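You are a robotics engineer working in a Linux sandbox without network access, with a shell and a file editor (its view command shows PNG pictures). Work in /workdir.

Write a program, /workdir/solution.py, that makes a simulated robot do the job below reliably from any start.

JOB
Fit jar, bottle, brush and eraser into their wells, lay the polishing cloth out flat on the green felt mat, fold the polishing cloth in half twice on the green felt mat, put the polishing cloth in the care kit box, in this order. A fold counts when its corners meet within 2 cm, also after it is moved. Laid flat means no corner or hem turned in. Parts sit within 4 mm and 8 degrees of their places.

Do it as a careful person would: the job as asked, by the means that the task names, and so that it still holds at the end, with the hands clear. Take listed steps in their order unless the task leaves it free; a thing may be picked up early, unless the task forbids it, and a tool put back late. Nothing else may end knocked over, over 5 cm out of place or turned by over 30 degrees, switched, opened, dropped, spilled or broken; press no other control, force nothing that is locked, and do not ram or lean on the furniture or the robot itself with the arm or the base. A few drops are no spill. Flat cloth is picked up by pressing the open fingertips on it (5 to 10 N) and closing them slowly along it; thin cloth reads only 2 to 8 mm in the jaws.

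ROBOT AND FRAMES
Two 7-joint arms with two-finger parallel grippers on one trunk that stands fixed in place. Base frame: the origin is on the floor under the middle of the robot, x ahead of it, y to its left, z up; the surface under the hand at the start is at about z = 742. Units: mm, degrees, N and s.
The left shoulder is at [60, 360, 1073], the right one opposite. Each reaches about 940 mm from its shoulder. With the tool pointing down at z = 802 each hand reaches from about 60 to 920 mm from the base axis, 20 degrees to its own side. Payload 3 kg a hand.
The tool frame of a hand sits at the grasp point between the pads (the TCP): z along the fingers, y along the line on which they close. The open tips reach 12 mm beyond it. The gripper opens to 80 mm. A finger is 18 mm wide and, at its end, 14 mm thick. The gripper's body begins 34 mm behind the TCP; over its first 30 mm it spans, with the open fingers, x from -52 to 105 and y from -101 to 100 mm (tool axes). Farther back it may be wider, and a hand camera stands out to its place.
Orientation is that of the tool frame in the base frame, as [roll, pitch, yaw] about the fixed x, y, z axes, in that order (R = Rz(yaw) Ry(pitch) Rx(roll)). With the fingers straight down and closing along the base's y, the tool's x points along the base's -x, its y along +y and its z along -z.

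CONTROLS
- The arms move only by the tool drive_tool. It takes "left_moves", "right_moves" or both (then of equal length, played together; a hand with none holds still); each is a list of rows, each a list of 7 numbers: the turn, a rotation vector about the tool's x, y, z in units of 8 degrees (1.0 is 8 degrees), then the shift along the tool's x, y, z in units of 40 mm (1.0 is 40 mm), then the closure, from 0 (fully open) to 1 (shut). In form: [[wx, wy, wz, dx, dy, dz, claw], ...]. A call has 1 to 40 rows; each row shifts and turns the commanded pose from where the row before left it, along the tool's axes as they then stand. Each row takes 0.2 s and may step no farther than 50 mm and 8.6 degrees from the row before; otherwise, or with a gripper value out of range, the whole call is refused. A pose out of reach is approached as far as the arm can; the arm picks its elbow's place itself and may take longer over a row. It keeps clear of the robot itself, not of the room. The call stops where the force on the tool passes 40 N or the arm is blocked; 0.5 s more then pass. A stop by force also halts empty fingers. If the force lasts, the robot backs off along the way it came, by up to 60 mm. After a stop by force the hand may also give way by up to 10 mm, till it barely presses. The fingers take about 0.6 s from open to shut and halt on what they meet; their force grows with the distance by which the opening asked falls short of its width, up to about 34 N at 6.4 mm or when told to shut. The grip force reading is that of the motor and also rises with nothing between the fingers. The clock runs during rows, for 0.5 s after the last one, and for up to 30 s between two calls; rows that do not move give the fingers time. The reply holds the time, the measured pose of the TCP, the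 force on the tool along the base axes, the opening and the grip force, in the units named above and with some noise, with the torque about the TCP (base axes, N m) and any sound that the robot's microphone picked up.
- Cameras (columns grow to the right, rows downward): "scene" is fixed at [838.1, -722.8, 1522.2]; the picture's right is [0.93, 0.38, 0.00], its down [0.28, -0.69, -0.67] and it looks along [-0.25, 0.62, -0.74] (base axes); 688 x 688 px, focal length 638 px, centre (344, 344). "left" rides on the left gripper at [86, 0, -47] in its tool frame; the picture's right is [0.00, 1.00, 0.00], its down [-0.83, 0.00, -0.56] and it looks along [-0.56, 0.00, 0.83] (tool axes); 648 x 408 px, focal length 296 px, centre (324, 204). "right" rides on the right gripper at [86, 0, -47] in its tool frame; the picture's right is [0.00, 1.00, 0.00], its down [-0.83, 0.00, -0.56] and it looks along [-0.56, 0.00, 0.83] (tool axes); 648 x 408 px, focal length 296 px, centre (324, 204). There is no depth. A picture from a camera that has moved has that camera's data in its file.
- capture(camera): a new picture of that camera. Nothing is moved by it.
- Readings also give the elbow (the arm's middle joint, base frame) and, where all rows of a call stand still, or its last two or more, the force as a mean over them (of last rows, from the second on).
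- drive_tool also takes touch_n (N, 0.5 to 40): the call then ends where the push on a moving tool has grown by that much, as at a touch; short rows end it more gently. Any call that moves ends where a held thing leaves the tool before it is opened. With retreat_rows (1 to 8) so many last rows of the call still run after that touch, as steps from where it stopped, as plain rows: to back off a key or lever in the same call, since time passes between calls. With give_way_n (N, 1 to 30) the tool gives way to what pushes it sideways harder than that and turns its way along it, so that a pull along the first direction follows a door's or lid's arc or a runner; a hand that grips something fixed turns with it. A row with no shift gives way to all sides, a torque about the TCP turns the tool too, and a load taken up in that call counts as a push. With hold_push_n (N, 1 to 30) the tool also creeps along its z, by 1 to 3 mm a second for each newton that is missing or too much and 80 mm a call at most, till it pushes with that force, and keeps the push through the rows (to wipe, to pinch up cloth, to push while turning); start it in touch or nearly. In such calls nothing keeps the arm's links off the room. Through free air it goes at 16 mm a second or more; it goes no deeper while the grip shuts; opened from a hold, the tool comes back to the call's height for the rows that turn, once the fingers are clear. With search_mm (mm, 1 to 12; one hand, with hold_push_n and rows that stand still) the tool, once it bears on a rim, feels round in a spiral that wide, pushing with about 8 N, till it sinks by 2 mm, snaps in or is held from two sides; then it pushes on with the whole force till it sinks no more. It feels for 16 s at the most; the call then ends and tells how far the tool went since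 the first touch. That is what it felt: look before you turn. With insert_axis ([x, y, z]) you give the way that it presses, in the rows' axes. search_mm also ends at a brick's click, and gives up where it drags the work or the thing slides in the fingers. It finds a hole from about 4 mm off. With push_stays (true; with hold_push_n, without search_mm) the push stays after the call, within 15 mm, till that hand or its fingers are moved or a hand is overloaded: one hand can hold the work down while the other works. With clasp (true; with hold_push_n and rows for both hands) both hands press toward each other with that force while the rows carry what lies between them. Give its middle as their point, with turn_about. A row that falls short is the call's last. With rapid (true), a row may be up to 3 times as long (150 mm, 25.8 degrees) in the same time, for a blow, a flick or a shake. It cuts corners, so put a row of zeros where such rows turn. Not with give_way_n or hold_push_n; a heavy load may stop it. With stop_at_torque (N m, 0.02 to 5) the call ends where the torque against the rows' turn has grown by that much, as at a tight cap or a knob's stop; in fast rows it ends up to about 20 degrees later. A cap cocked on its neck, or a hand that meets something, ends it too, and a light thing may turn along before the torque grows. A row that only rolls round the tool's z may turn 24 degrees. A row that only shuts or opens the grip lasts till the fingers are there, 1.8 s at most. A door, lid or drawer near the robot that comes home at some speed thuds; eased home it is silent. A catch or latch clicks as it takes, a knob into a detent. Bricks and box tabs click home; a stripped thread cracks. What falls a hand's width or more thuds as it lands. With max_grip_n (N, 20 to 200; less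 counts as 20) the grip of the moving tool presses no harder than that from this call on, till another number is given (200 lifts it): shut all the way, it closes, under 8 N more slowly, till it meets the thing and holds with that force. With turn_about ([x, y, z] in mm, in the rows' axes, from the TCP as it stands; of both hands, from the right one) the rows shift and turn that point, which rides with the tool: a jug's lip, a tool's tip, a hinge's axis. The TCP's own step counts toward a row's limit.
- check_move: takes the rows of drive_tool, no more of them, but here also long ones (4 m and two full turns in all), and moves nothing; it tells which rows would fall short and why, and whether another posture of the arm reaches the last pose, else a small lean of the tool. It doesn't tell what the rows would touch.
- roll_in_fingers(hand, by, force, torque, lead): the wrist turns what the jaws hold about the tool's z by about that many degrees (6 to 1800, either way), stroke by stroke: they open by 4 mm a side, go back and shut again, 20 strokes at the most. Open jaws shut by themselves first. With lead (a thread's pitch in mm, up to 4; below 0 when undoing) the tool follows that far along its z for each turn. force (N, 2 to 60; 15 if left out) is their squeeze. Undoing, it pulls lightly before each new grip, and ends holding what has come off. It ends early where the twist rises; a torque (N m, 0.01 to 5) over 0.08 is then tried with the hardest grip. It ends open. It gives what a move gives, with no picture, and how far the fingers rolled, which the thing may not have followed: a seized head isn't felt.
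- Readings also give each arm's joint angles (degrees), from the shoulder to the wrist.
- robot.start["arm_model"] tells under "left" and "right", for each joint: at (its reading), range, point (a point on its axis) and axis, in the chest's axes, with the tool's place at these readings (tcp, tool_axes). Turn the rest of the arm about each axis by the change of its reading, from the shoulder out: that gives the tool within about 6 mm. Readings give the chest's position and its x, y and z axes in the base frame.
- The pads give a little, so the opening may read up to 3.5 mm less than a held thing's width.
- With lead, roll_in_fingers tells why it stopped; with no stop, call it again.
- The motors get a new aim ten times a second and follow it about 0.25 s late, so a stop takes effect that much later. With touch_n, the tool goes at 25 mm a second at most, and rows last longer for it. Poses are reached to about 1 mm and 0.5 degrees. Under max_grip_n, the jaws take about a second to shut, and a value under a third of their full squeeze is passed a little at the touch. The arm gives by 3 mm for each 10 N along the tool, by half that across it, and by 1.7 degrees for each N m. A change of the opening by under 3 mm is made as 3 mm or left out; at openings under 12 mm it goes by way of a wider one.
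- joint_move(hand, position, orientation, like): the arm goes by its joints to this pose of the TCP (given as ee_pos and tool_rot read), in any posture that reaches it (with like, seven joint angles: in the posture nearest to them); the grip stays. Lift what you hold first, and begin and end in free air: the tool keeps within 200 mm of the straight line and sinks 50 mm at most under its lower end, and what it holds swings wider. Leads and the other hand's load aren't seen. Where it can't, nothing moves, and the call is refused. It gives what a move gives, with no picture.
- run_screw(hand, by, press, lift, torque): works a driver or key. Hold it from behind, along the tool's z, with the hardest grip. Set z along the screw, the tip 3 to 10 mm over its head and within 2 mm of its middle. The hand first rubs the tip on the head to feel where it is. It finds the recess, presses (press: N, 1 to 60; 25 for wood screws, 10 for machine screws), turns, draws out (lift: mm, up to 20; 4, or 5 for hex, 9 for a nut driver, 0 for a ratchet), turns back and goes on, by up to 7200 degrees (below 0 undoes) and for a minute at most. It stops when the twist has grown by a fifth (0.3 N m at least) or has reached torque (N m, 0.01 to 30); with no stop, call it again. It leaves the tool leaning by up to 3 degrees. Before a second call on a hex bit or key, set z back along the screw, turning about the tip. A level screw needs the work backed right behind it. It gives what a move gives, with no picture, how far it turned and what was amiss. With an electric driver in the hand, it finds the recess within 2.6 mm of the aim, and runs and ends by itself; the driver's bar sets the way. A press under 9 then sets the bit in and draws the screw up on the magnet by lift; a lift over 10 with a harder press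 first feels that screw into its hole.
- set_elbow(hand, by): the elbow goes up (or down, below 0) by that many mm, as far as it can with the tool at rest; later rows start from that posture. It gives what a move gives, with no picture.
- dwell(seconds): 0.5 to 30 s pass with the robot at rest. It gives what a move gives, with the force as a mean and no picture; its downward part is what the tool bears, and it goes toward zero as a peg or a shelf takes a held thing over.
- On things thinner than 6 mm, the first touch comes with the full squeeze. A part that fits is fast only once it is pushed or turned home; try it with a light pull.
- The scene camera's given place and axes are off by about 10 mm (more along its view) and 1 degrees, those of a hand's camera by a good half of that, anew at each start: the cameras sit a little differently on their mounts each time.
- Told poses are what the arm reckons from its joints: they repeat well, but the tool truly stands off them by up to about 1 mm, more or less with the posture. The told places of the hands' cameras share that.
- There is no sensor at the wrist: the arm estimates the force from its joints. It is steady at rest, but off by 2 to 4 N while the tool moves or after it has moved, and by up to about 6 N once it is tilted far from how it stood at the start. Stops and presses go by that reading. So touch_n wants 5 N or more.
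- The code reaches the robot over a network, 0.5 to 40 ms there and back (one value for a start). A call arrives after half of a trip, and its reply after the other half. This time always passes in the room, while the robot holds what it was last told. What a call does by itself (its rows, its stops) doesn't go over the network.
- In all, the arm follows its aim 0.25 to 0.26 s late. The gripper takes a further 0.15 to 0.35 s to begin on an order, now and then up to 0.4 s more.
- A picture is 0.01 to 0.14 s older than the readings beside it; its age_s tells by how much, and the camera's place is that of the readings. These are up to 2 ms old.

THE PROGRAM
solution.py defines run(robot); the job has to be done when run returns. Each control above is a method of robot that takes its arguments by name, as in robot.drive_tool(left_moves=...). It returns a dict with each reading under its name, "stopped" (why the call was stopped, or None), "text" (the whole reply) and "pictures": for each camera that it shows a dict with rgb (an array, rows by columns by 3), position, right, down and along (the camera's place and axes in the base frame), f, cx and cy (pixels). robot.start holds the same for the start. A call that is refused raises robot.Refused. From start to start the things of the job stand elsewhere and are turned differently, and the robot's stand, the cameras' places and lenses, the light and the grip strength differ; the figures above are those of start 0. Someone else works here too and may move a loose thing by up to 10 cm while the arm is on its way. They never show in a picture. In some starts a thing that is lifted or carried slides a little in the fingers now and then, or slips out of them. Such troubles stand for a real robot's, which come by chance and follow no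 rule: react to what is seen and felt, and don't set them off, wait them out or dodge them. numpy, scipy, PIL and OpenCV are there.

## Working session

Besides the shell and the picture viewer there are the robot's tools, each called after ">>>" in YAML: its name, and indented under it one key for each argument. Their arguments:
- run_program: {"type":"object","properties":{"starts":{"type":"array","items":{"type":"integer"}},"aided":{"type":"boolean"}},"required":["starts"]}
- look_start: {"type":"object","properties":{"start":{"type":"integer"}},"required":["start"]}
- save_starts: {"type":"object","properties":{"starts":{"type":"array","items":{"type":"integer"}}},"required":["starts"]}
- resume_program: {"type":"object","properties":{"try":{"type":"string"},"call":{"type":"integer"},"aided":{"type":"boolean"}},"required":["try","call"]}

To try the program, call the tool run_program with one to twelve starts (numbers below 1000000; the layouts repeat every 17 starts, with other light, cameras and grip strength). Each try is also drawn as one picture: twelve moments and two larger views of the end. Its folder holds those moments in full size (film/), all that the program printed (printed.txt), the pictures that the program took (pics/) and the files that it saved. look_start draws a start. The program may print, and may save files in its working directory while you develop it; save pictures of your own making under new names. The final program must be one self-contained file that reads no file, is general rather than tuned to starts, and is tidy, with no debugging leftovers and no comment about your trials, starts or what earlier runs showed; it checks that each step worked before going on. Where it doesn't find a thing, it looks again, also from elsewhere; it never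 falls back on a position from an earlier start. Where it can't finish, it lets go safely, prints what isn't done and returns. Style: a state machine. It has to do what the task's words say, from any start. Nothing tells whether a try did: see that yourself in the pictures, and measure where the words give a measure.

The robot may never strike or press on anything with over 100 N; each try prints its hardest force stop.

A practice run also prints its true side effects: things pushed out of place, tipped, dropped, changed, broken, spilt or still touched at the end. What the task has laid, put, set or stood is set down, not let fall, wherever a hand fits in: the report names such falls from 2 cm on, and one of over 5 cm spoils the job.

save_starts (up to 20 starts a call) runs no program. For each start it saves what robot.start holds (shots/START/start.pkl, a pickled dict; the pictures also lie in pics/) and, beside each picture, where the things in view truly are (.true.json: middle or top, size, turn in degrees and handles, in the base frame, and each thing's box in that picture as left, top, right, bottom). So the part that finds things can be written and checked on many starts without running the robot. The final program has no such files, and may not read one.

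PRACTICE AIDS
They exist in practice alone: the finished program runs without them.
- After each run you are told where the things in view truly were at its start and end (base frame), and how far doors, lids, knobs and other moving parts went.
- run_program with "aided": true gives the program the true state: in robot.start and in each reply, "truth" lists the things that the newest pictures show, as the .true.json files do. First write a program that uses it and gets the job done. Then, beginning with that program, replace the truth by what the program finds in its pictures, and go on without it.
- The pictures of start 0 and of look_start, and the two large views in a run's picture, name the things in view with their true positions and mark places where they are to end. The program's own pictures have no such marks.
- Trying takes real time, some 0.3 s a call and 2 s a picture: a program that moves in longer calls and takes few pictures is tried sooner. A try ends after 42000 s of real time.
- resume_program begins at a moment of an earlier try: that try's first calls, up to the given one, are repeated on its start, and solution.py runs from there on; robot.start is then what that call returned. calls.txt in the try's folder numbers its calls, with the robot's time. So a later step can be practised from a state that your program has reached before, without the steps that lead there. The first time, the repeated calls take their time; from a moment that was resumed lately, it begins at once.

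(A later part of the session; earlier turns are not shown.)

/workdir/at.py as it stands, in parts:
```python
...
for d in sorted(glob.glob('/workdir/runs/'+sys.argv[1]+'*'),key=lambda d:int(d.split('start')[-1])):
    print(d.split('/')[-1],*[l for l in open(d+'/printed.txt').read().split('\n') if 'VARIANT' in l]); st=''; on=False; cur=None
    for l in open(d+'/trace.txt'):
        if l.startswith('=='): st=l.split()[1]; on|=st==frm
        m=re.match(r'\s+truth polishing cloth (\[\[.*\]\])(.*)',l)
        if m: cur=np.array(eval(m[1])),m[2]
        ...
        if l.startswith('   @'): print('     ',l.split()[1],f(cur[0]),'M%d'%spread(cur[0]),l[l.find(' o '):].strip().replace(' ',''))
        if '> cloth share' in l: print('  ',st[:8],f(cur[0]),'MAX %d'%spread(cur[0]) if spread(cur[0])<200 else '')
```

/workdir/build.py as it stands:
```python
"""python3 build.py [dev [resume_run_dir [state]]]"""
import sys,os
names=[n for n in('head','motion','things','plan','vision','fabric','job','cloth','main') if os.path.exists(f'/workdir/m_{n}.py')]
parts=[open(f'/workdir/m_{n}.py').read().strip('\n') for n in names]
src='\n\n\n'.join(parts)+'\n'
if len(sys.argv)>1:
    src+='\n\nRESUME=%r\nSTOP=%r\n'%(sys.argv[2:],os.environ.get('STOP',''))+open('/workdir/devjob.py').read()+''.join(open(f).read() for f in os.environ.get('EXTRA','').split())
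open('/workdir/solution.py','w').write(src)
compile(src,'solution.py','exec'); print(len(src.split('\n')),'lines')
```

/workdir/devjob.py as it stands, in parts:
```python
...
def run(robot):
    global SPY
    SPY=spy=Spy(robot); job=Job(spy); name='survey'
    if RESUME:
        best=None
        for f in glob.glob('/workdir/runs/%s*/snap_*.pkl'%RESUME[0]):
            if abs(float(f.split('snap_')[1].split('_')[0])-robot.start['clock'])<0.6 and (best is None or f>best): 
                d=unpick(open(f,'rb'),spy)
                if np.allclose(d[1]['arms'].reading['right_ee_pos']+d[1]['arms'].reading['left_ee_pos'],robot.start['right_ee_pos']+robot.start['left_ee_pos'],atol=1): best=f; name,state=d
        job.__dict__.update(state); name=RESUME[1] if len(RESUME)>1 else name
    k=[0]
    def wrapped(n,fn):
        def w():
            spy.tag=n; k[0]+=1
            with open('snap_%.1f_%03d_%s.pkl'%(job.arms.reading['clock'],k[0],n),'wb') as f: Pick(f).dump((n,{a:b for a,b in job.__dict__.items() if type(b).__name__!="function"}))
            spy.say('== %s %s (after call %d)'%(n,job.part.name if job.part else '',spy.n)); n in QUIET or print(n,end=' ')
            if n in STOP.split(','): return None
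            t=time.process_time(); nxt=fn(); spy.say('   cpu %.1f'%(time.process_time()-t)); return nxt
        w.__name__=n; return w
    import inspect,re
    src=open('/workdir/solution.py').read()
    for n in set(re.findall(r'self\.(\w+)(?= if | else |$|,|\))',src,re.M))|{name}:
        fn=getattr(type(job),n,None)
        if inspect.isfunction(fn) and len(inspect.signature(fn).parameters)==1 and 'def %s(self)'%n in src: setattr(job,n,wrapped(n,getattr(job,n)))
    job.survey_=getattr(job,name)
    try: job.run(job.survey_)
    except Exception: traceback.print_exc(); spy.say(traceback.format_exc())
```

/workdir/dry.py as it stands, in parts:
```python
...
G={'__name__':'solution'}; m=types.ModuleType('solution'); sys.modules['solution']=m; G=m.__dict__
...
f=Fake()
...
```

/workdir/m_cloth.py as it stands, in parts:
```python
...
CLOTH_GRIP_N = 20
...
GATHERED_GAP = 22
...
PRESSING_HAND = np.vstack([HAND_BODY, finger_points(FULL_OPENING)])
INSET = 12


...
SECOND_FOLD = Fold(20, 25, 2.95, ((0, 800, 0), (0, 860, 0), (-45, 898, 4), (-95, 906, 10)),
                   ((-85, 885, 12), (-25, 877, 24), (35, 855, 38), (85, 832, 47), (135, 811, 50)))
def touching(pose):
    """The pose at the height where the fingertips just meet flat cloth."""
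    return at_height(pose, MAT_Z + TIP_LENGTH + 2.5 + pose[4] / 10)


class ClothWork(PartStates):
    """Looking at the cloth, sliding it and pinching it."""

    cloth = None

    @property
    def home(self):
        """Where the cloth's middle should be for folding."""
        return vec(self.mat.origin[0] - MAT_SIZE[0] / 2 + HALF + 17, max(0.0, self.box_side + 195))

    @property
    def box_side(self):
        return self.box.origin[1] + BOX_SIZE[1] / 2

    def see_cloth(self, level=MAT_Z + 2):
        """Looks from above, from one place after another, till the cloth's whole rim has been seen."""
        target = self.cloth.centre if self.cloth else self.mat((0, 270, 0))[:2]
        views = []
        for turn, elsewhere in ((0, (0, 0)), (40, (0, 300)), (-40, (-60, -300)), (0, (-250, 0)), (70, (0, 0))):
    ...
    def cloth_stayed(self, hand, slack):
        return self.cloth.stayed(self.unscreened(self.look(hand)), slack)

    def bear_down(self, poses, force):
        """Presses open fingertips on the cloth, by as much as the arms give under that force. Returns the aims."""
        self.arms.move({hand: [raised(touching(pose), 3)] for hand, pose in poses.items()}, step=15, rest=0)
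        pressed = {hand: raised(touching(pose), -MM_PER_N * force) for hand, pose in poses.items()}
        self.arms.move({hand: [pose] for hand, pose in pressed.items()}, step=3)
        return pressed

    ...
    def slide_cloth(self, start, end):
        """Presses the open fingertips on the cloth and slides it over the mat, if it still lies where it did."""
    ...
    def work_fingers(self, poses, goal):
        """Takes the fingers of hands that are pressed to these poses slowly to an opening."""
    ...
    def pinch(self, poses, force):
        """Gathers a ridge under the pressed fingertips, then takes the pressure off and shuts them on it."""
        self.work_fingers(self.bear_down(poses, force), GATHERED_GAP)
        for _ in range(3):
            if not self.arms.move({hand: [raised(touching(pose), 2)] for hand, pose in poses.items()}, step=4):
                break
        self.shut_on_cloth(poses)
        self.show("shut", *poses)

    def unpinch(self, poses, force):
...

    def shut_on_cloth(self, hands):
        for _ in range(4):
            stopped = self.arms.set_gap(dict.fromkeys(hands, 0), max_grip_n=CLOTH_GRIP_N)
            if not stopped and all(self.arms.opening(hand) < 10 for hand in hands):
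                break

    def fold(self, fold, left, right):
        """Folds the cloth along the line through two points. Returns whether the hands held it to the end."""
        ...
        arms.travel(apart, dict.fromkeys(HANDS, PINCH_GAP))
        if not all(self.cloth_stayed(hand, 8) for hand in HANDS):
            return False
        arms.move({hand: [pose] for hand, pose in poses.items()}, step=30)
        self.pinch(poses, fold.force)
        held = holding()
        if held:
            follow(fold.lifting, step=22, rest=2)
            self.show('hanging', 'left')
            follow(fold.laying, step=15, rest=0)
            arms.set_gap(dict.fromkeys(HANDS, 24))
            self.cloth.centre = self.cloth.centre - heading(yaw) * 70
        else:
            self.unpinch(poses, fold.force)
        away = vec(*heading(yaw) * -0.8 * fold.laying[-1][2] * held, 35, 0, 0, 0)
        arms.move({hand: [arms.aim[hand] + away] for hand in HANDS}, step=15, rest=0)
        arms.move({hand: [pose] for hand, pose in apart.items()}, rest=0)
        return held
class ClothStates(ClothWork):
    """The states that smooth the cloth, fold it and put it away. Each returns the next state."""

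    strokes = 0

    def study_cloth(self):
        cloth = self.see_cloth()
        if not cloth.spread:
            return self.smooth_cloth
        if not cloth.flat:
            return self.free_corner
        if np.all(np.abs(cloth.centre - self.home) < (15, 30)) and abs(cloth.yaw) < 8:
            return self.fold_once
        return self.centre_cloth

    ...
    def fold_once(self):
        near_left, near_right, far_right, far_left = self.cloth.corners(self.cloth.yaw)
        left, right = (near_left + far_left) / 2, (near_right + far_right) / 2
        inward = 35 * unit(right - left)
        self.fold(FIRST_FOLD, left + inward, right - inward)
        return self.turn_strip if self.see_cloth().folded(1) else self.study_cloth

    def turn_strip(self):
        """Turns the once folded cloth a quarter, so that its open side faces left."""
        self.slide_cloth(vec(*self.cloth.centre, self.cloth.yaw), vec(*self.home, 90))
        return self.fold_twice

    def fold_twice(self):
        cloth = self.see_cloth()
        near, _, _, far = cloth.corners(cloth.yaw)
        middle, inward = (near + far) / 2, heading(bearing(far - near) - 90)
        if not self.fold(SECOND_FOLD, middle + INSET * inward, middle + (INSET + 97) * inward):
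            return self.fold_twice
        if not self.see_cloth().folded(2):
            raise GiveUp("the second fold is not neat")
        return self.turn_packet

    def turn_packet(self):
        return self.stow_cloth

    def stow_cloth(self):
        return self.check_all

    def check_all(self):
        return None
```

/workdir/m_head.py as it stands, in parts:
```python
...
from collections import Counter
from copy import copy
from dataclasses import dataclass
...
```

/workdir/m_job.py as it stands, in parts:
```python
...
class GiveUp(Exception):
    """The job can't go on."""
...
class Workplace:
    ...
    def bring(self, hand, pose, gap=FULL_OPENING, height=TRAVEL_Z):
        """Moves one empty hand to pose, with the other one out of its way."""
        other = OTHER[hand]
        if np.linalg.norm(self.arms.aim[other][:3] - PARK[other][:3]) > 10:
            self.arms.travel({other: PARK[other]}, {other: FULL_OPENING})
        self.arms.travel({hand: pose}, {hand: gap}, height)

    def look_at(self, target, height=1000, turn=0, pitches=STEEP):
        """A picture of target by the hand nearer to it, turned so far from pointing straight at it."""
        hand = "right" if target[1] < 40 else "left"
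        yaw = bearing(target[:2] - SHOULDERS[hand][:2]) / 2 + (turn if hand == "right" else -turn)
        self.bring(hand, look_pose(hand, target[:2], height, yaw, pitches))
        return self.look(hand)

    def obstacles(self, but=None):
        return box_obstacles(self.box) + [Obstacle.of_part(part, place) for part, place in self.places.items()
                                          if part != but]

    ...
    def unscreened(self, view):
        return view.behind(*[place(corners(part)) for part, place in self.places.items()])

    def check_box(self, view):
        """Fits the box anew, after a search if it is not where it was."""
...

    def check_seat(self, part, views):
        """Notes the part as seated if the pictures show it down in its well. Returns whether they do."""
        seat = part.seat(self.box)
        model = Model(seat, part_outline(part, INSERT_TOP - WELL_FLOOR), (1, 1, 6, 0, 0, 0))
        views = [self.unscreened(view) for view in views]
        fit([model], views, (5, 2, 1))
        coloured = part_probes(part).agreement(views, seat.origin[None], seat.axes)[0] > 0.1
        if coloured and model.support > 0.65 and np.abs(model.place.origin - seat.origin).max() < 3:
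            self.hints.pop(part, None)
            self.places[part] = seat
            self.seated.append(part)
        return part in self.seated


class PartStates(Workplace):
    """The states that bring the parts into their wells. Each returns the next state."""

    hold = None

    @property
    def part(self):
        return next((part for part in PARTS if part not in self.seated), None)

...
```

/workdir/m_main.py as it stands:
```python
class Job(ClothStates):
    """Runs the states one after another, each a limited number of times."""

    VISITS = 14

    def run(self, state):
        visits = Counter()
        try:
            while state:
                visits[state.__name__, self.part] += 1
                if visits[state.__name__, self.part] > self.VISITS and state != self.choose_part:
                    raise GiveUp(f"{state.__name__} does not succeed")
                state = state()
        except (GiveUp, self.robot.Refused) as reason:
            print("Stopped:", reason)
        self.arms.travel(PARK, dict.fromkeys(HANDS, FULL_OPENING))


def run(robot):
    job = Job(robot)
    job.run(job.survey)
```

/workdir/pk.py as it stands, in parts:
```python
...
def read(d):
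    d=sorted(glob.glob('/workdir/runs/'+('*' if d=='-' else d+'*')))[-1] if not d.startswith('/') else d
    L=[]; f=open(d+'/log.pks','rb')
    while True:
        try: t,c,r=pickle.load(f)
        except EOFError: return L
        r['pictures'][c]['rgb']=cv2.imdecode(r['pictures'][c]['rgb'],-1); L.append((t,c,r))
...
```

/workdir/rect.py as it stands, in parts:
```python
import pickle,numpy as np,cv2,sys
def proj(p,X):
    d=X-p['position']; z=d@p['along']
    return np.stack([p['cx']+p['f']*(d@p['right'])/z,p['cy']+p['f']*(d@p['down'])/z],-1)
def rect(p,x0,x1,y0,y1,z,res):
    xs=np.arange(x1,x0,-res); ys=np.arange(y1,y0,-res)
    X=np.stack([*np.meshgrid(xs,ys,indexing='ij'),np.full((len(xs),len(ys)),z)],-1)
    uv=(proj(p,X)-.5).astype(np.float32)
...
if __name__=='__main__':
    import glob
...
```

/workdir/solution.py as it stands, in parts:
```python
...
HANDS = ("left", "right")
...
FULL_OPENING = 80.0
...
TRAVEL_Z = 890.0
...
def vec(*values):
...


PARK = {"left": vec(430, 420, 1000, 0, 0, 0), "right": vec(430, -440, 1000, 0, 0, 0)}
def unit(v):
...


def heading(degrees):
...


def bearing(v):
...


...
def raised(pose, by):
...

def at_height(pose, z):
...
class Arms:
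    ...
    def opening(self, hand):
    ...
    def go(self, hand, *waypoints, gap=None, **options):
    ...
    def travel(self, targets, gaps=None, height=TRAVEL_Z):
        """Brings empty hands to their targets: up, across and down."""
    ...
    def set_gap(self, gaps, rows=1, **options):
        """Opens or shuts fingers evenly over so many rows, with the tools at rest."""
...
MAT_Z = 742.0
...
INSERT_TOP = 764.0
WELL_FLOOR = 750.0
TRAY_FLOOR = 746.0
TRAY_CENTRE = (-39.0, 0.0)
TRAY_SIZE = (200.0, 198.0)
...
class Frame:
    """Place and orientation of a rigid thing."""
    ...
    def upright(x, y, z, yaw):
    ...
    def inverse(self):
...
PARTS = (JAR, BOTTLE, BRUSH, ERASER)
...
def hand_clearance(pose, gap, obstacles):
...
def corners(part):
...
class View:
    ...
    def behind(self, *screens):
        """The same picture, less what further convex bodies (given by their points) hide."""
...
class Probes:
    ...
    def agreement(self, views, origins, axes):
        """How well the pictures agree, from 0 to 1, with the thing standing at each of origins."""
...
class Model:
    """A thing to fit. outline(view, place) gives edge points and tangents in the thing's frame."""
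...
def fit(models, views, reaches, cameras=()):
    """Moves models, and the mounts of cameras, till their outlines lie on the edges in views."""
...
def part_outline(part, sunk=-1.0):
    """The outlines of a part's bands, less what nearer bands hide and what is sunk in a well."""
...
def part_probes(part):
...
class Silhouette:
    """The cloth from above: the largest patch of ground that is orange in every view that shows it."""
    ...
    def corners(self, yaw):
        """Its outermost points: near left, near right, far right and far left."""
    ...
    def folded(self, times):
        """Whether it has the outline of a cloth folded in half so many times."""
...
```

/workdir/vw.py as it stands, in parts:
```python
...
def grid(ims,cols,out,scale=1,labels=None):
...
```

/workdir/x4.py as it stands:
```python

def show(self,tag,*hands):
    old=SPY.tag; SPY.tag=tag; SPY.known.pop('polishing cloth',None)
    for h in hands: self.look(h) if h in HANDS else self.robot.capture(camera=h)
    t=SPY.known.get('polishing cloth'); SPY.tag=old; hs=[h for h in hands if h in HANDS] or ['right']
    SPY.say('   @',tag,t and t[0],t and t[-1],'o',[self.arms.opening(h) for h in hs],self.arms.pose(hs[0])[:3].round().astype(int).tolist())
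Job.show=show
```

```bash
cd /workdir; cat > sp.py <<'EOF'
# python3 sp.py RUNS: corner offsets after each fold, with the pinch's facts
import sys,glob,re,numpy as np
def D(C): return [round(float(np.linalg.norm(C[i]-C[j]))) for i,j in((0,3),(1,2),(0,1),(2,3),(0,2),(1,3))]
for run in sys.argv[1:]:
  for d in sorted(glob.glob('/workdir/runs/'+run+'*'),key=lambda d:int(d.split('start')[-1])):
    st=''; cur=None; before=None; tries=0; out=[]; o=''
    for l in open(d+'/trace.txt'):
        if l.startswith('=='): st=l.split()[1]; tries+=st=='fold_twice'
        m=re.match(r'\s+truth polishing cloth (\[\[.*\]\])(.*)',l)
        if m: cur=np.array(eval(m[1]),float)
        if l.startswith('   @ shut') and st=='fold_twice': o=l[l.find(' o ')+3:].split(']')[0]+']'; sh=cur
        if '> cloth share' in l:
            if st=='fold_twice' and max(D(cur))>200: before=cur
            elif before is not None:
                r=lambda C,i,j:'%3d,%3d'%tuple((C[i]-C[j])[:2])
                if not out: out.append('n%d %s strip T-B near %s far %s | packet 3-0 %s 2-1 %s 1-0 %s |'%(tries,o,r(before,3,0),r(before,2,1),r(cur,3,0),r(cur,2,1),r(cur,1,0)))
                out.append('%s %d/%d'%(st[:5],max(D(cur)[:4]),max(D(cur))))
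    print(d.split('/')[-1][4:],*[l[8:] for l in open(d+'/printed.txt').read().split('\n') if l.startswith('VARIANT')],*out)
EOF
python3 sp.py 081 079 | cut -c1-200
```

```text
start121 depth 25 pin 0 hang 0 n1 [3.2, 3.0] strip T-B near  -4,  7 far  -2,  2 | packet 3-0  -8,  5 2-1  -6,  7 1-0   2,  2 | fold_ 10/12 turn_ 10/12 stow_ 8/9
start122 depth 33 pin 0 hang 0 n1 [3.3, 3.0] strip T-B near  -9,  4 far  -5,  2 | packet 3-0  -7,  4 2-1  -9, 12 1-0   3,  4 | fold_ 15/18 turn_ 15/18 stow_ 14/18
start123 depth 17 pin 1 hang 0 n1 [3.4, 3.6] strip T-B near  -7,  3 far  -2,  2 | packet 3-0  -7,  6 2-1  -8,  9 1-0   3, -6 | fold_ 12/16 turn_ 10/16 stow_ 9/13
start124 depth 25 pin 1 hang 0 n2 [3.3, 3.3] strip T-B near  -3,  6 far  -5,  6 | packet 3-0  -7,  5 2-1  -5, 11 1-0   5, -7 | fold_ 12/18 turn_ 13/19 stow_ 13/16
start125 depth 33 pin 1 hang 0 n7 [4.5, 3.8] strip T-B near   3,  8 far  -5,  5 | packet 3-0  -5, -9 2-1  -5,  6 1-0   0,  7 | fold_ 23/23 turn_ 21/21 stow_ 19/19
start126 depth 17 pin 0 hang -15 n1 [3.2, 3.2] strip T-B near  -5,  6 far  -5,  2 | packet 3-0 -11,  5 2-1 -14, 13 1-0   4, -6 | fold_ 19/19 turn_ 18/18 stow_ 17/17
start127 depth 25 pin 0 hang -15 n2 [3.6, 2.3] strip T-B near   3,  7 far  -2,  6 | packet 3-0 -25,  5 2-1  11, 10 1-0 -12,-26 | fold_ 33/34 turn_ 34/34 stow_ 31/31
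start128 depth 33 pin 0 hang -15 n1 [3.4, 3.4] strip T-B near  -7,  3 far  -4,  3 | packet 3-0  -5,  5 2-1  -7, 11 1-0   6, -7 | fold_ 13/17 turn_ 13/18 stow_ 14/16
start129 depth 17 pin 1 hang -15 n1 [4.5, 3.3] strip T-B near  -7,  7 far  -6,  3 | packet 3-0  -8,  6 2-1 -10, 13 1-0   5, -5 | fold_ 16/17 turn_ 16/17 stow_ 17/17
start130 depth 25 pin 1 hang -15 n1 [3.0, 3.7] strip T-B near  -7,  8 far  -5,  3 | packet 3-0  -7,  6 2-1 -14, 17 1-0   4,  0 | fold_ 22/22 turn_ 23/23 stow_ 21/21
start131 depth 33 pin 1 hang -15 n1 [3.4, 3.6] strip T-B near  -8,  4 far  -5,  2 | packet 3-0  -7,  6 2-1 -20, 15 1-0   6, -3 | fold_ 25/25 turn_ 26/26 stow_ 23/23
start132 depth 17 pin 0 hang 0 n1 [3.4, 3.0] strip T-B near  -8,  2 far  -3,  4 | packet 3-0  -6,  6 2-1  -5, 12 1-0   3, -4 | fold_ 13/14 turn_ 12/14 stow_ 12/12
start97 HEM 54 DEPTH 28
start98 HEM 44 DEPTH 38
start99 HEM 54 DEPTH 38
start100 HEM 44 DEPTH 48
start101 HEM 54 DEPTH 48
start102 HEM 44 DEPTH 28
start103 HEM 54 DEPTH 28
start104 HEM 44 DEPTH 38
start105 HEM 54 DEPTH 38
start106 HEM 44 DEPTH 48
start107 HEM 54 DEPTH 48
start108 HEM 44 DEPTH 28
```

```bash
cd /workdir && cp m_cloth.py old_cloth5.txt && python3 - <<'EOF'
s=open('m_cloth.py').read()
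s=s.replace("INSET = 12\n","""CLOTH_STEPS = ("lay the cloth flat", "fold it once", "fold it a second time", "put it in the box")
DRAW_Z = 808.0
DRAW_PATH = ((-115, 180), (-110, 100), (-70, 25), (-10, -25), (58, -55))
TRAIL = 115.0
""")
s=s.replace("""        self.shut_on_cloth(poses)
        self.show("shut", *poses)
""","""        self.shut_on_cloth(poses)
""").replace("            self.show('hanging', 'left')\n","")
s=s.replace("""    @property
    def box_side(self):""","""    @property
    def tray(self):
        return self.box @ Frame.upright(*TRAY_CENTRE, 0, 0)

    @property
    def box_side(self):""")
s=s.replace("    def shut_on_cloth(self, hands):","    def shut_on_cloth(self, hands, force=CLOTH_GRIP_N):").replace("max_grip_n=CLOTH_GRIP_N","max_grip_n=force")
s=s.replace("    strokes = 0\n","    strokes = 0\n    steps_done = 0\n")
s=s.replace("""        cloth = self.see_cloth()
        if not cloth.spread:""","""        cloth = self.see_cloth()
        self.steps_done = int(cloth.flat)
        if not cloth.spread:""")
s=s.replace("""        return self.turn_strip if self.see_cloth().folded(1) else self.study_cloth
""","""        if not self.see_cloth().folded(1):
            return self.study_cloth
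        self.steps_done = 2
        return self.turn_strip
""")
s=s[:s.index("    def fold_twice(self):")]+'''    def fold_twice(self):
        cloth = self.see_cloth()
        near, _, _, far = cloth.corners(cloth.yaw)
        middle, inward = (near + far) / 2, heading(bearing(far - near) - 90)
        if not self.fold(SECOND_FOLD, middle + 12 * inward, middle + 109 * inward):
            return self.fold_twice
        return self.place_packet

    def place_packet(self):
        """Slides the twice folded cloth to where the way into the box begins."""
        cloth, start = self.see_cloth(MAT_Z + 6), self.tray((-5, 320, 0))[:2]
        if not cloth.folded(2):
            raise GiveUp("the second fold is not neat")
        self.steps_done = 3
        if np.all(np.abs(cloth.centre - start) < (12, 30)):
            return self.take_packet
        self.slide_cloth(vec(*cloth.centre, cloth.yaw), vec(*start, 0))
        return self.place_packet

    def take_packet(self):
        """Shuts the fingers across the corner where the two creases meet."""
        arms = self.arms
        _, tip, _, far = self.cloth.corners(self.cloth.yaw)
        pose = touching(vec(*tip + 18 * unit(far - tip), 0, bearing(far - tip), 0, 0))
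        self.bring("right", at_height(pose, TRAVEL_Z))
        if not self.cloth_stayed("right", 10):
            return self.place_packet
        arms.go("right", raised(pose, 35), rest=0)
        self.work_fingers(self.bear_down({"right": pose}, 7), GATHERED_GAP)
        arms.go("right", raised(pose, -0.5), step=4)
        self.shut_on_cloth(["right"], 200)
        if arms.opening("right") > 1.2:
            return self.stow_packet
        arms.go("right", raised(pose, 50), gap=FULL_OPENING)
        return self.place_packet

    def stow_packet(self):
        """Draws the folded cloth over the box's wall. Its layers stay in line as long as it trails and never hangs."""
        arms = self.arms
        start = arms.aim["right"]
        tail, poses = start[:2] + TRAIL * heading(start[3]), [at_height(start, 785)]
        stops = [start[:2], *self.tray(np.insert(DRAW_PATH, 2, 0, axis=1))[:, :2]]
        for point in np.vstack([np.linspace(first, last, 7)[1:] for first, last in zip(stops, stops[1:])]):
            tail = point + TRAIL * unit(tail - point)
            pose = vec(*point, DRAW_Z, bearing(tail - point), -15, 0)
            poses.append(raised(pose, max(0.0, 10 - hand_clearance(pose, 0, self.obstacles()))))
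        arms.go("right", *poses, step=16, rest=2)
        arms.set_gap({"right": 24})
        clear = arms.aim["right"] + vec(*-25 * heading(poses[-1][3]), 35, 0, 0, 0)
        arms.go("right", clear, raised(clear, 40), step=15)
        return self.check_all

    def check_all(self):
        view = self.look_at(self.tray((-20, 0, 0)), 1000)
        self.check_box(view)
        self.seated = [part for part in PARTS if self.sits_in_well(part, [view])]
        cloth = Silhouette([self.unscreened(view)], self.mat.origin, TRAY_FLOOR + 6)
        inside = np.abs(self.tray.inverse()(np.insert(cloth.rim, 2, 0, axis=1))[:, :2]) < np.array(TRAY_SIZE) / 2 + 15
        if not (cloth.folded(2) and inside.all()):
            raise GiveUp("the cloth does not lie neatly in the box")
        self.steps_done = 4
        return None
'''
open('m_cloth.py','w').write(s)
j=open('m_job.py').read()
a=j.index("    def check_seat(self, part, views):"); b=j.index("class PartStates")
j=j[:a]+'''    def sits_in_well(self, part, views):
        seat = part.seat(self.box)
        model = Model(seat, part_outline(part, INSERT_TOP - WELL_FLOOR), (1, 1, 6, 0, 0, 0))
        views = [view.behind(*[place(corners(other)) for other, place in self.places.items() if other != part])
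                 for view in views]
        fit([model], views, (5, 2, 1))
        coloured = part_probes(part).agreement(views, seat.origin[None], seat.axes)[0] > 0.1
        return coloured and model.support > 0.65 and np.abs(model.place.origin - seat.origin).max() < 3

    def check_seat(self, part, views):
        """Notes the part as seated if the pictures show it down in its well. Returns whether they do."""
        if self.sits_in_well(part, views):
            self.hints.pop(part, None)
            self.places[part] = part.seat(self.box)
            self.seated.append(part)
        return part in self.seated


'''+j[b:]
open('m_job.py','w').write(j)
open('m_main.py','w').write('''class Job(ClothStates):
    """Runs the states one after another, each a limited number of times."""

    VISITS = 14

    def run(self, state):
        visits = Counter()
        try:
            while state:
                visits[state.__name__, self.part] += 1
                if visits[state.__name__, self.part] > self.VISITS and state != self.choose_part:
                    raise GiveUp(f"{state.__name__} does not succeed")
                state = state()
        except Exception as reason:
            print(f"Stopped: {reason}.")
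        undone = [f"fit the {part.name}" for part in PARTS if part not in self.seated] + [*CLOTH_STEPS[self.steps_done:]]
        print("Not done: " + ", ".join(undone) + "." if undone else "Done.")
        with suppress(self.robot.Refused):
            self.withdraw()

    def withdraw(self):
        """Sets down whatever a hand still holds, and takes both hands clear."""
        arms = self.arms
        for hand in HANDS:
            if arms.gap[hand] == 0 and arms.opening(hand) > 1:
                arms.go(hand, at_height(arms.aim[hand], MAT_Z + 20), step=5, touch_n=6)
                arms.set_gap({hand: min(FULL_OPENING, arms.opening(hand) + 20)})
        arms.travel(PARK, dict.fromkeys(HANDS, FULL_OPENING))


def run(robot):
    job = Job(robot)
    job.run(job.survey)
''')
h=open('m_head.py').read().replace("from copy import copy","from contextlib import suppress\nfrom copy import copy"); open('m_head.py','w').write(h)
EOF
EXTRA="x4.py" python3 build.py dev && python3 dry.py 081_start129 place_packet:turn_packet take_packet:stow_cloth | cut -c1-120 | tail -22
cat > t17.py <<'EOF'
import sys,glob,types,numpy as np
m=types.ModuleType('solution'); sys.modules['solution']=m; G=m.__dict__
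exec(compile(open('/workdir/solution.py').read(),'solution.py','exec'),G)
from pk import read
for run in sys.argv[1:]:
    d=G['unpick'](open(sorted(glob.glob('/workdir/runs/%s*/snap_*.pkl'%run),key=lambda f:float(f.split('snap_')[1].split('_')[0]))[-1],'rb'),None)[1]
    job=G['Job'].__new__(G['Job']); job.__dict__.update(d)
    L=[x for x in read(run) if x[0]=='rest' and x[1]=='right'][-1]; job.arms.reading=L[2]
    job.look_at=lambda *a: job.view('right',L[2]['pictures']['right'])
    try: print(run,job.check_all(),end=' ')
    except G['GiveUp'] as e: print(run,e,end=' ')
    print([p.name for p in job.seated])
EOF
python3 t17.py 084_start129 081_start121 081_start124 081_start130; python3 build.py
```

```text
1765 lines
== place_packet [581.3   0.4] 0.0
1 1 r [585, 9, 1030, 18, -20, 0] o80 reach 53 body 240
2 12 r [430, -440, 1000, 0, 0, 0] o80 reach 93 body 196
3 1 l [431, 421, 1001, 0, 0, 0] o80 reach 229 body 292
4 12 l [581, 0, 890, 0, 0, 0] o80 reach 141 body 156
5 2 l [581, 0, 802, 0, 0, 0] o80 reach 141 body 94
6 3 l [581, 0, 760, 0, 0, 0] o80 reach 141 body 52
7 4 l [581, 0, 753, 0, 0, 0] o80 reach 141 body 45
8 2 l [610, 1, 753, 0, 0, 0] o80 reach 126 body 45
9 2 l [610, 1, 803, 0, 0, 0] o80 reach 130 body 70
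-> <bound method ClothStates.place_packet of <solution.Job object at 0x7f44fedb38c0>>
== take_packet [603.5   1.2] 0.0
10 4 r [683, 36, 890, 0, 12, 0] o4 reach 88 body 100
11 7 r [545, -54, 890, 45, 0, 0] o80 reach 115 body 145
12 3 r [545, -54, 792, 45, 0, 0] o80 reach 215 body 72
13 3 r [545, -54, 760, 45, 0, 0] o80 reach 209 body 52
14 4 r [545, -54, 753, 45, 0, 0] o80 reach 208 body 45
15 12 r [545, -54, 753, 45, 0, 0] o22 reach 208 body 45
16 2 r [545, -54, 756, 45, 0, 0] o22 reach 209 body 48
17 1 r [545, -54, 756, 45, 0, 0] o4 reach 209 body 48
-> <bound method ClothStates.stow_packet of <solution.Job object at 0x7f44f3a68550>>
084_start129 the cloth does not lie neatly in the box ['jar', 'bottle']
081_start121 the cloth does not lie neatly in the box ['brush']
081_start124 the cloth does not lie neatly in the box []
081_start130 None []
1682 lines
```

>>> run_program:
  starts: [133,134,135,136]

```text
start 133: the program ran to its end; ended at 357 s after 237 calls; force stops 0; side effects: none; picture: runs/086_start133/film.png
truly, at the start (base frame, mm): shoe cream jar middle [715.0, -62.0, 763.0], turned 164.0 degrees; sole wash bottle middle [607.0, -32.0, 788.0], turned -163.0 degrees; polish brush middle [508.0, -128.0, 760.0], turned 117.0 degrees; suede eraser middle [784.0, -142.0, 758.0], turned -76.0 degrees; polishing cloth middle [694.0, 143.0, 753.0], its own corners [[587.0, 227.0, 744.0], [517.0, 114.0, 743.0], [805.0, 93.0, 743.0], [864.0, 192.0, 750.0]], 39% lying open; green felt mat top [710.0, -115.0, 742.0], turned 90.0 degrees; care kit box top [616.0, -420.0, 746.0], turned -90.0 degrees; care kit box middle [655.0, -420.0, 755.0], turned -90.0 degrees; number one cube middle [580.0, 440.0, 754.0], turned -96.0 degrees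; harbour style block middle [642.0, 445.0, 754.0], turned -87.0 degrees
truly, at the end (base frame, mm): shoe cream jar middle [758.0, -354.0, 771.0], turned 164.0 degrees; sole wash bottle middle [757.0, -411.0, 796.0], turned -162.0 degrees; polish brush middle [774.0, -477.0, 768.0], turned 90.0 degrees; suede eraser middle [736.0, -478.0, 766.0], turned -90.0 degrees; polishing cloth middle [625.0, -436.0, 753.0], its own corners [[542.0, -367.0, 749.0], [561.0, -358.0, 752.0], [559.0, -363.0, 753.0], [538.0, -381.0, 747.0]], 28% lying open; green felt mat top [710.0, -115.0, 742.0], turned 90.0 degrees; care kit box top [617.0, -420.0, 746.0], turned -90.0 degrees; care kit box middle [656.0, -420.0, 755.0], turned -90.0 degrees
Not done: fit the eraser.

start 134: the program ran to its end; ended at 490 s after 308 calls; force stops 0; side effects: none; picture: runs/086_start134/film.png
truly, at the start (base frame, mm): shoe cream jar middle [718.0, -70.0, 763.0], turned -51.0 degrees; sole wash bottle middle [577.0, 77.0, 788.0], turned -21.0 degrees; polish brush middle [578.0, -12.0, 760.0], turned -5.0 degrees; suede eraser middle [709.0, 53.0, 758.0], turned -177.0 degrees; polishing cloth middle [725.0, 266.0, 753.0], its own corners [[624.0, 358.0, 744.0], [546.0, 249.0, 743.0], [830.0, 206.0, 743.0], [899.0, 296.0, 750.0]], 39% lying open; green felt mat top [710.0, 35.0, 742.0], turned 90.0 degrees; care kit box top [616.0, -270.0, 746.0], turned -90.0 degrees; care kit box middle [655.0, -270.0, 755.0], turned -90.0 degrees
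truly, at the end (base frame, mm): shoe cream jar middle [758.0, -204.0, 771.0], turned -52.0 degrees; sole wash bottle middle [758.0, -261.0, 796.0], turned -21.0 degrees; polish brush middle [772.0, -327.0, 768.0], turned 90.0 degrees; suede eraser middle [734.0, -328.0, 766.0], turned 90.0 degrees; polishing cloth middle [628.0, -296.0, 754.0], its own corners [[536.0, -246.0, 748.0], [546.0, -231.0, 748.0], [541.0, -229.0, 749.0], [538.0, -274.0, 747.0]], 29% lying open; green felt mat top [710.0, 35.0, 742.0], turned 90.0 degrees; care kit box top [616.0, -270.0, 746.0], turned -90.0 degrees; number one cube middle [580.0, 590.0, 754.0], turned -96.0 degrees; harbour style block middle [642.0, 595.0, 754.0], turned -87.0 degrees; dune style block middle [580.0, 680.0, 754.0], turned -90.0 degrees; care kit box middle [655.0, -270.0, 755.0], turned -90.0 degrees
Stopped: the cloth does not lie neatly in the box.
Not done: fit the eraser, put it in the box.

start 135: the program ran to its end; ended at 344 s after 232 calls; force stops 0; side effects: none; picture: runs/086_start135/film.png
truly, at the start (base frame, mm): shoe cream jar middle [576.0, -161.0, 763.0], turned -24.0 degrees; sole wash bottle middle [564.0, -26.0, 788.0], turned 89.0 degrees; polish brush middle [755.0, -20.0, 760.0], turned 97.0 degrees; suede eraser middle [730.0, -126.0, 758.0], turned -45.0 degrees; polishing cloth middle [741.0, 130.0, 753.0], its own corners [[636.0, 217.0, 744.0], [563.0, 106.0, 743.0], [849.0, 75.0, 743.0], [914.0, 169.0, 750.0]], 39% lying open; green felt mat top [710.0, -65.0, 742.0], turned 90.0 degrees; care kit box top [616.0, -370.0, 746.0], turned -90.0 degrees; care kit box middle [655.0, -370.0, 755.0], turned -90.0 degrees; number one cube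 middle [580.0, 490.0, 754.0], turned -96.0 degrees
truly, at the end (base frame, mm): shoe cream jar middle [758.0, -304.0, 771.0], turned -24.0 degrees; sole wash bottle middle [758.0, -362.0, 796.0], turned 89.0 degrees; polish brush middle [773.0, -428.0, 768.0], turned 90.0 degrees; suede eraser middle [736.0, -428.0, 766.0], turned -90.0 degrees; polishing cloth middle [640.0, -387.0, 757.0], its own corners [[585.0, -294.0, 747.0], [595.0, -294.0, 749.0], [564.0, -319.0, 747.0], [547.0, -357.0, 747.0]], 28% lying open; green felt mat top [710.0, -65.0, 742.0], turned 90.0 degrees; care kit box top [616.0, -370.0, 746.0], turned -90.0 degrees; number one cube middle [580.0, 490.0, 754.0], turned -96.0 degrees; dune style block middle [580.0, 580.0, 754.0], turned -90.0 degrees; care kit box middle [655.0, -370.0, 755.0], turned -90.0 degrees
Not done: fit the eraser.

start 136: the program ran to its end; ended at 394 s after 271 calls; force stops 0; side effects: none; picture: runs/086_start136/film.png
truly, at the start (base frame, mm): shoe cream jar middle [779.0, 175.0, 763.0], turned 117.0 degrees; sole wash bottle middle [700.0, -106.0, 788.0], turned -44.0 degrees; polish brush middle [730.0, 13.0, 760.0], turned -164.0 degrees; suede eraser middle [550.0, 39.0, 758.0], turned -73.0 degrees; polishing cloth middle [722.0, 337.0, 753.0], its own corners [[606.0, 411.0, 744.0], [550.0, 291.0, 743.0], [836.0, 297.0, 743.0], [887.0, 400.0, 749.0]], 40% lying open; green felt mat top [710.0, 35.0, 742.0], turned 90.0 degrees; care kit box top [616.0, -270.0, 746.0], turned -90.0 degrees; care kit box middle [655.0, -270.0, 755.0], turned -90.0 degrees; number one cube middle [580.0, 590.0, 754.0], turned -96.0 degrees; harbour style block middle [642.0, 595.0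, 754.0], turned -87.0 degrees; sale header middle [780.0, 610.0, 781.0], turned -90.0 degrees
truly, at the end (base frame, mm): shoe cream jar middle [757.0, -204.0, 771.0], turned 103.0 degrees; sole wash bottle middle [757.0, -262.0, 796.0], turned -43.0 degrees; polish brush middle [774.0, -329.0, 768.0], turned -90.0 degrees; suede eraser middle [734.0, -328.0, 766.0], turned -90.0 degrees; polishing cloth middle [626.0, -285.0, 752.0], its own corners [[553.0, -209.0, 749.0], [558.0, -206.0, 752.0], [549.0, -219.0, 752.0], [548.0, -220.0, 747.0]], 28% lying open; green felt mat top [710.0, 35.0, 742.0], turned 90.0 degrees; care kit box top [615.0, -270.0, 746.0], turned -90.0 degrees; number one cube middle [580.0, 590.0, 754.0], turned -96.0 degrees; harbour style block middle [642.0, 595.0, 754.0], turned -87.0 degrees; care kit box middle [654.0, -270.0, 755.0], turned -90.0 degrees
Not done: fit the eraser.
```

```bash
cd /workdir; for s in 133 134 135 136; do ls runs/086_start$s/pics/*.png | tail -7 | xargs -n1 basename | tr '\n' ' '; echo; done; python3 - <<'EOF'
import glob,cv2
from vw import grid
ims=[];lab=[]
for s in (133,134,135,136):
    f=sorted(glob.glob(f'/workdir/runs/086_start{s}/pics/*.png'))
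    for k in (-5,-3,-2,-1): ims.append(cv2.imread(f[k])); lab.append(f'{s} '+f[k].split('/')[-1])
grid(ims,4,'v/a.jpg',0.7,lab); print('ok')
EOF
```

```text
217_left.png 218_right.png 241_right.png 245_right.png 253_right.png 256_right.png 270_right.png 
289_left.png 290_right.png 314_right.png 319_left.png 328_left.png 333_right.png 346_right.png 
212_left.png 213_right.png 232_right.png 237_left.png 248_right.png 251_right.png 265_right.png 
253_left.png 254_right.png 275_right.png 281_left.png 289_left.png 295_right.png 308_right.png 
ok
```

View /workdir/v/a.jpg

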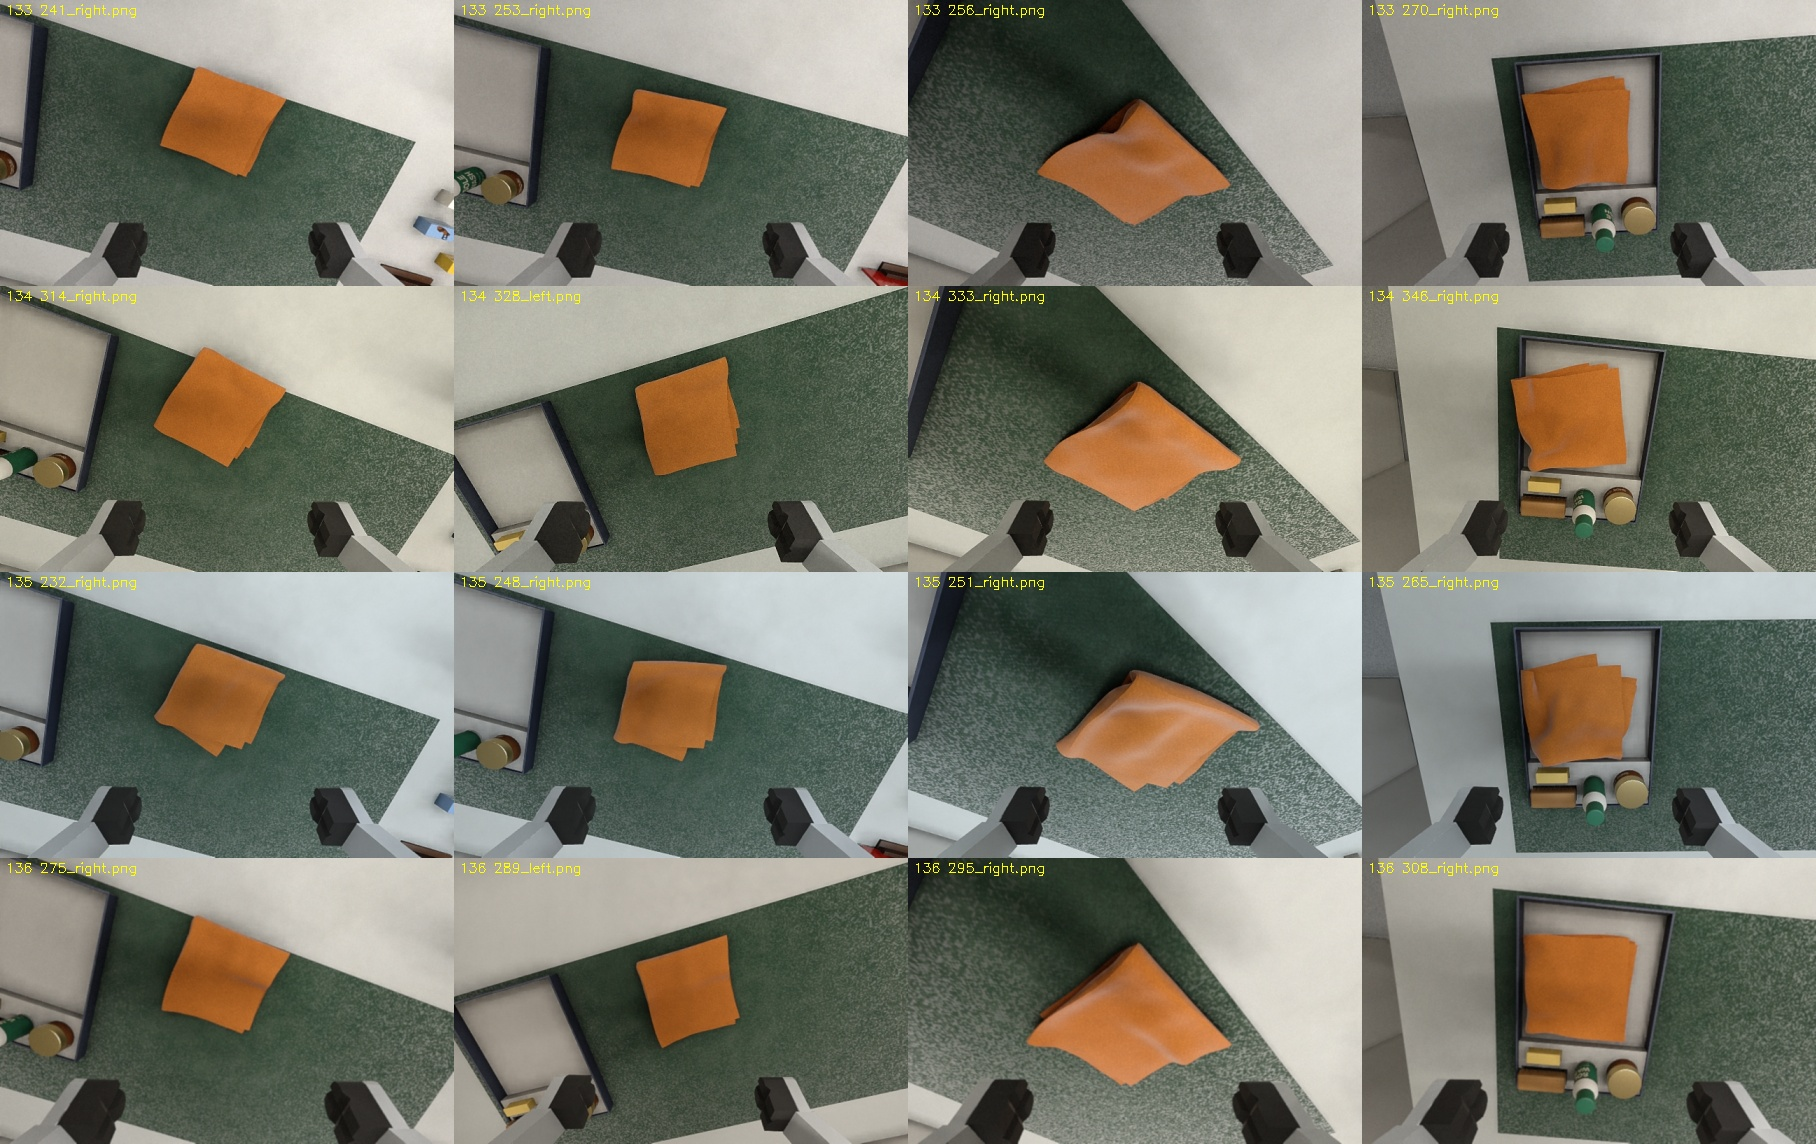

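```bash
cd /workdir && for s in 133 134 135 136; do ls runs/086_start$s/pics/*.png | tail -22 | head -17 | xargs -n1 basename | sed 's/.png//' | tr '\n' ' '; echo; done; ls runs/086_start135/film; python3 - <<'EOF'
import glob,cv2
from vw import grid
ims=[];lab=[]
for s in (133,135,136):
    f=sorted(glob.glob(f'/workdir/runs/086_start{s}/pics/*.png'))
    for k in (-13,-10,-8,-7): ims.append(cv2.imread(f[k])); lab.append(f'{s} '+f[k].split('/')[-1])
grid(ims,4,'v/a.jpg',0.7,lab); print('ok')
EOF
```

```text
122_right 127_left 133_right 143_right 149_left 158_left 161_left 167_right 176_right 179_right 182_left 183_right 201_right 204_right 213_right 217_left 218_right 
166_left 169_left 170_right 189_right 192_right 201_right 204_left 205_right 227_right 230_left 231_right 254_right 258_left 259_right 286_right 289_left 290_right 
117_right 123_left 129_right 138_right 144_left 153_left 156_left 162_right 171_right 174_right 177_left 178_right 197_right 200_right 209_right 212_left 213_right 
162_right 168_left 171_left 183_right 186_right 192_left 201_left 204_left 207_left 216_left 219_left 220_right 238_right 241_right 250_right 253_left 254_right 
00_0s.png
01_29s.png
02_52s.png
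03_71s.png
04_93s.png
05_112s.png
06_143s.png
07_173s.png
08_204s.png
09_240s.png
10_299s.png
11_344s.png
ok
```

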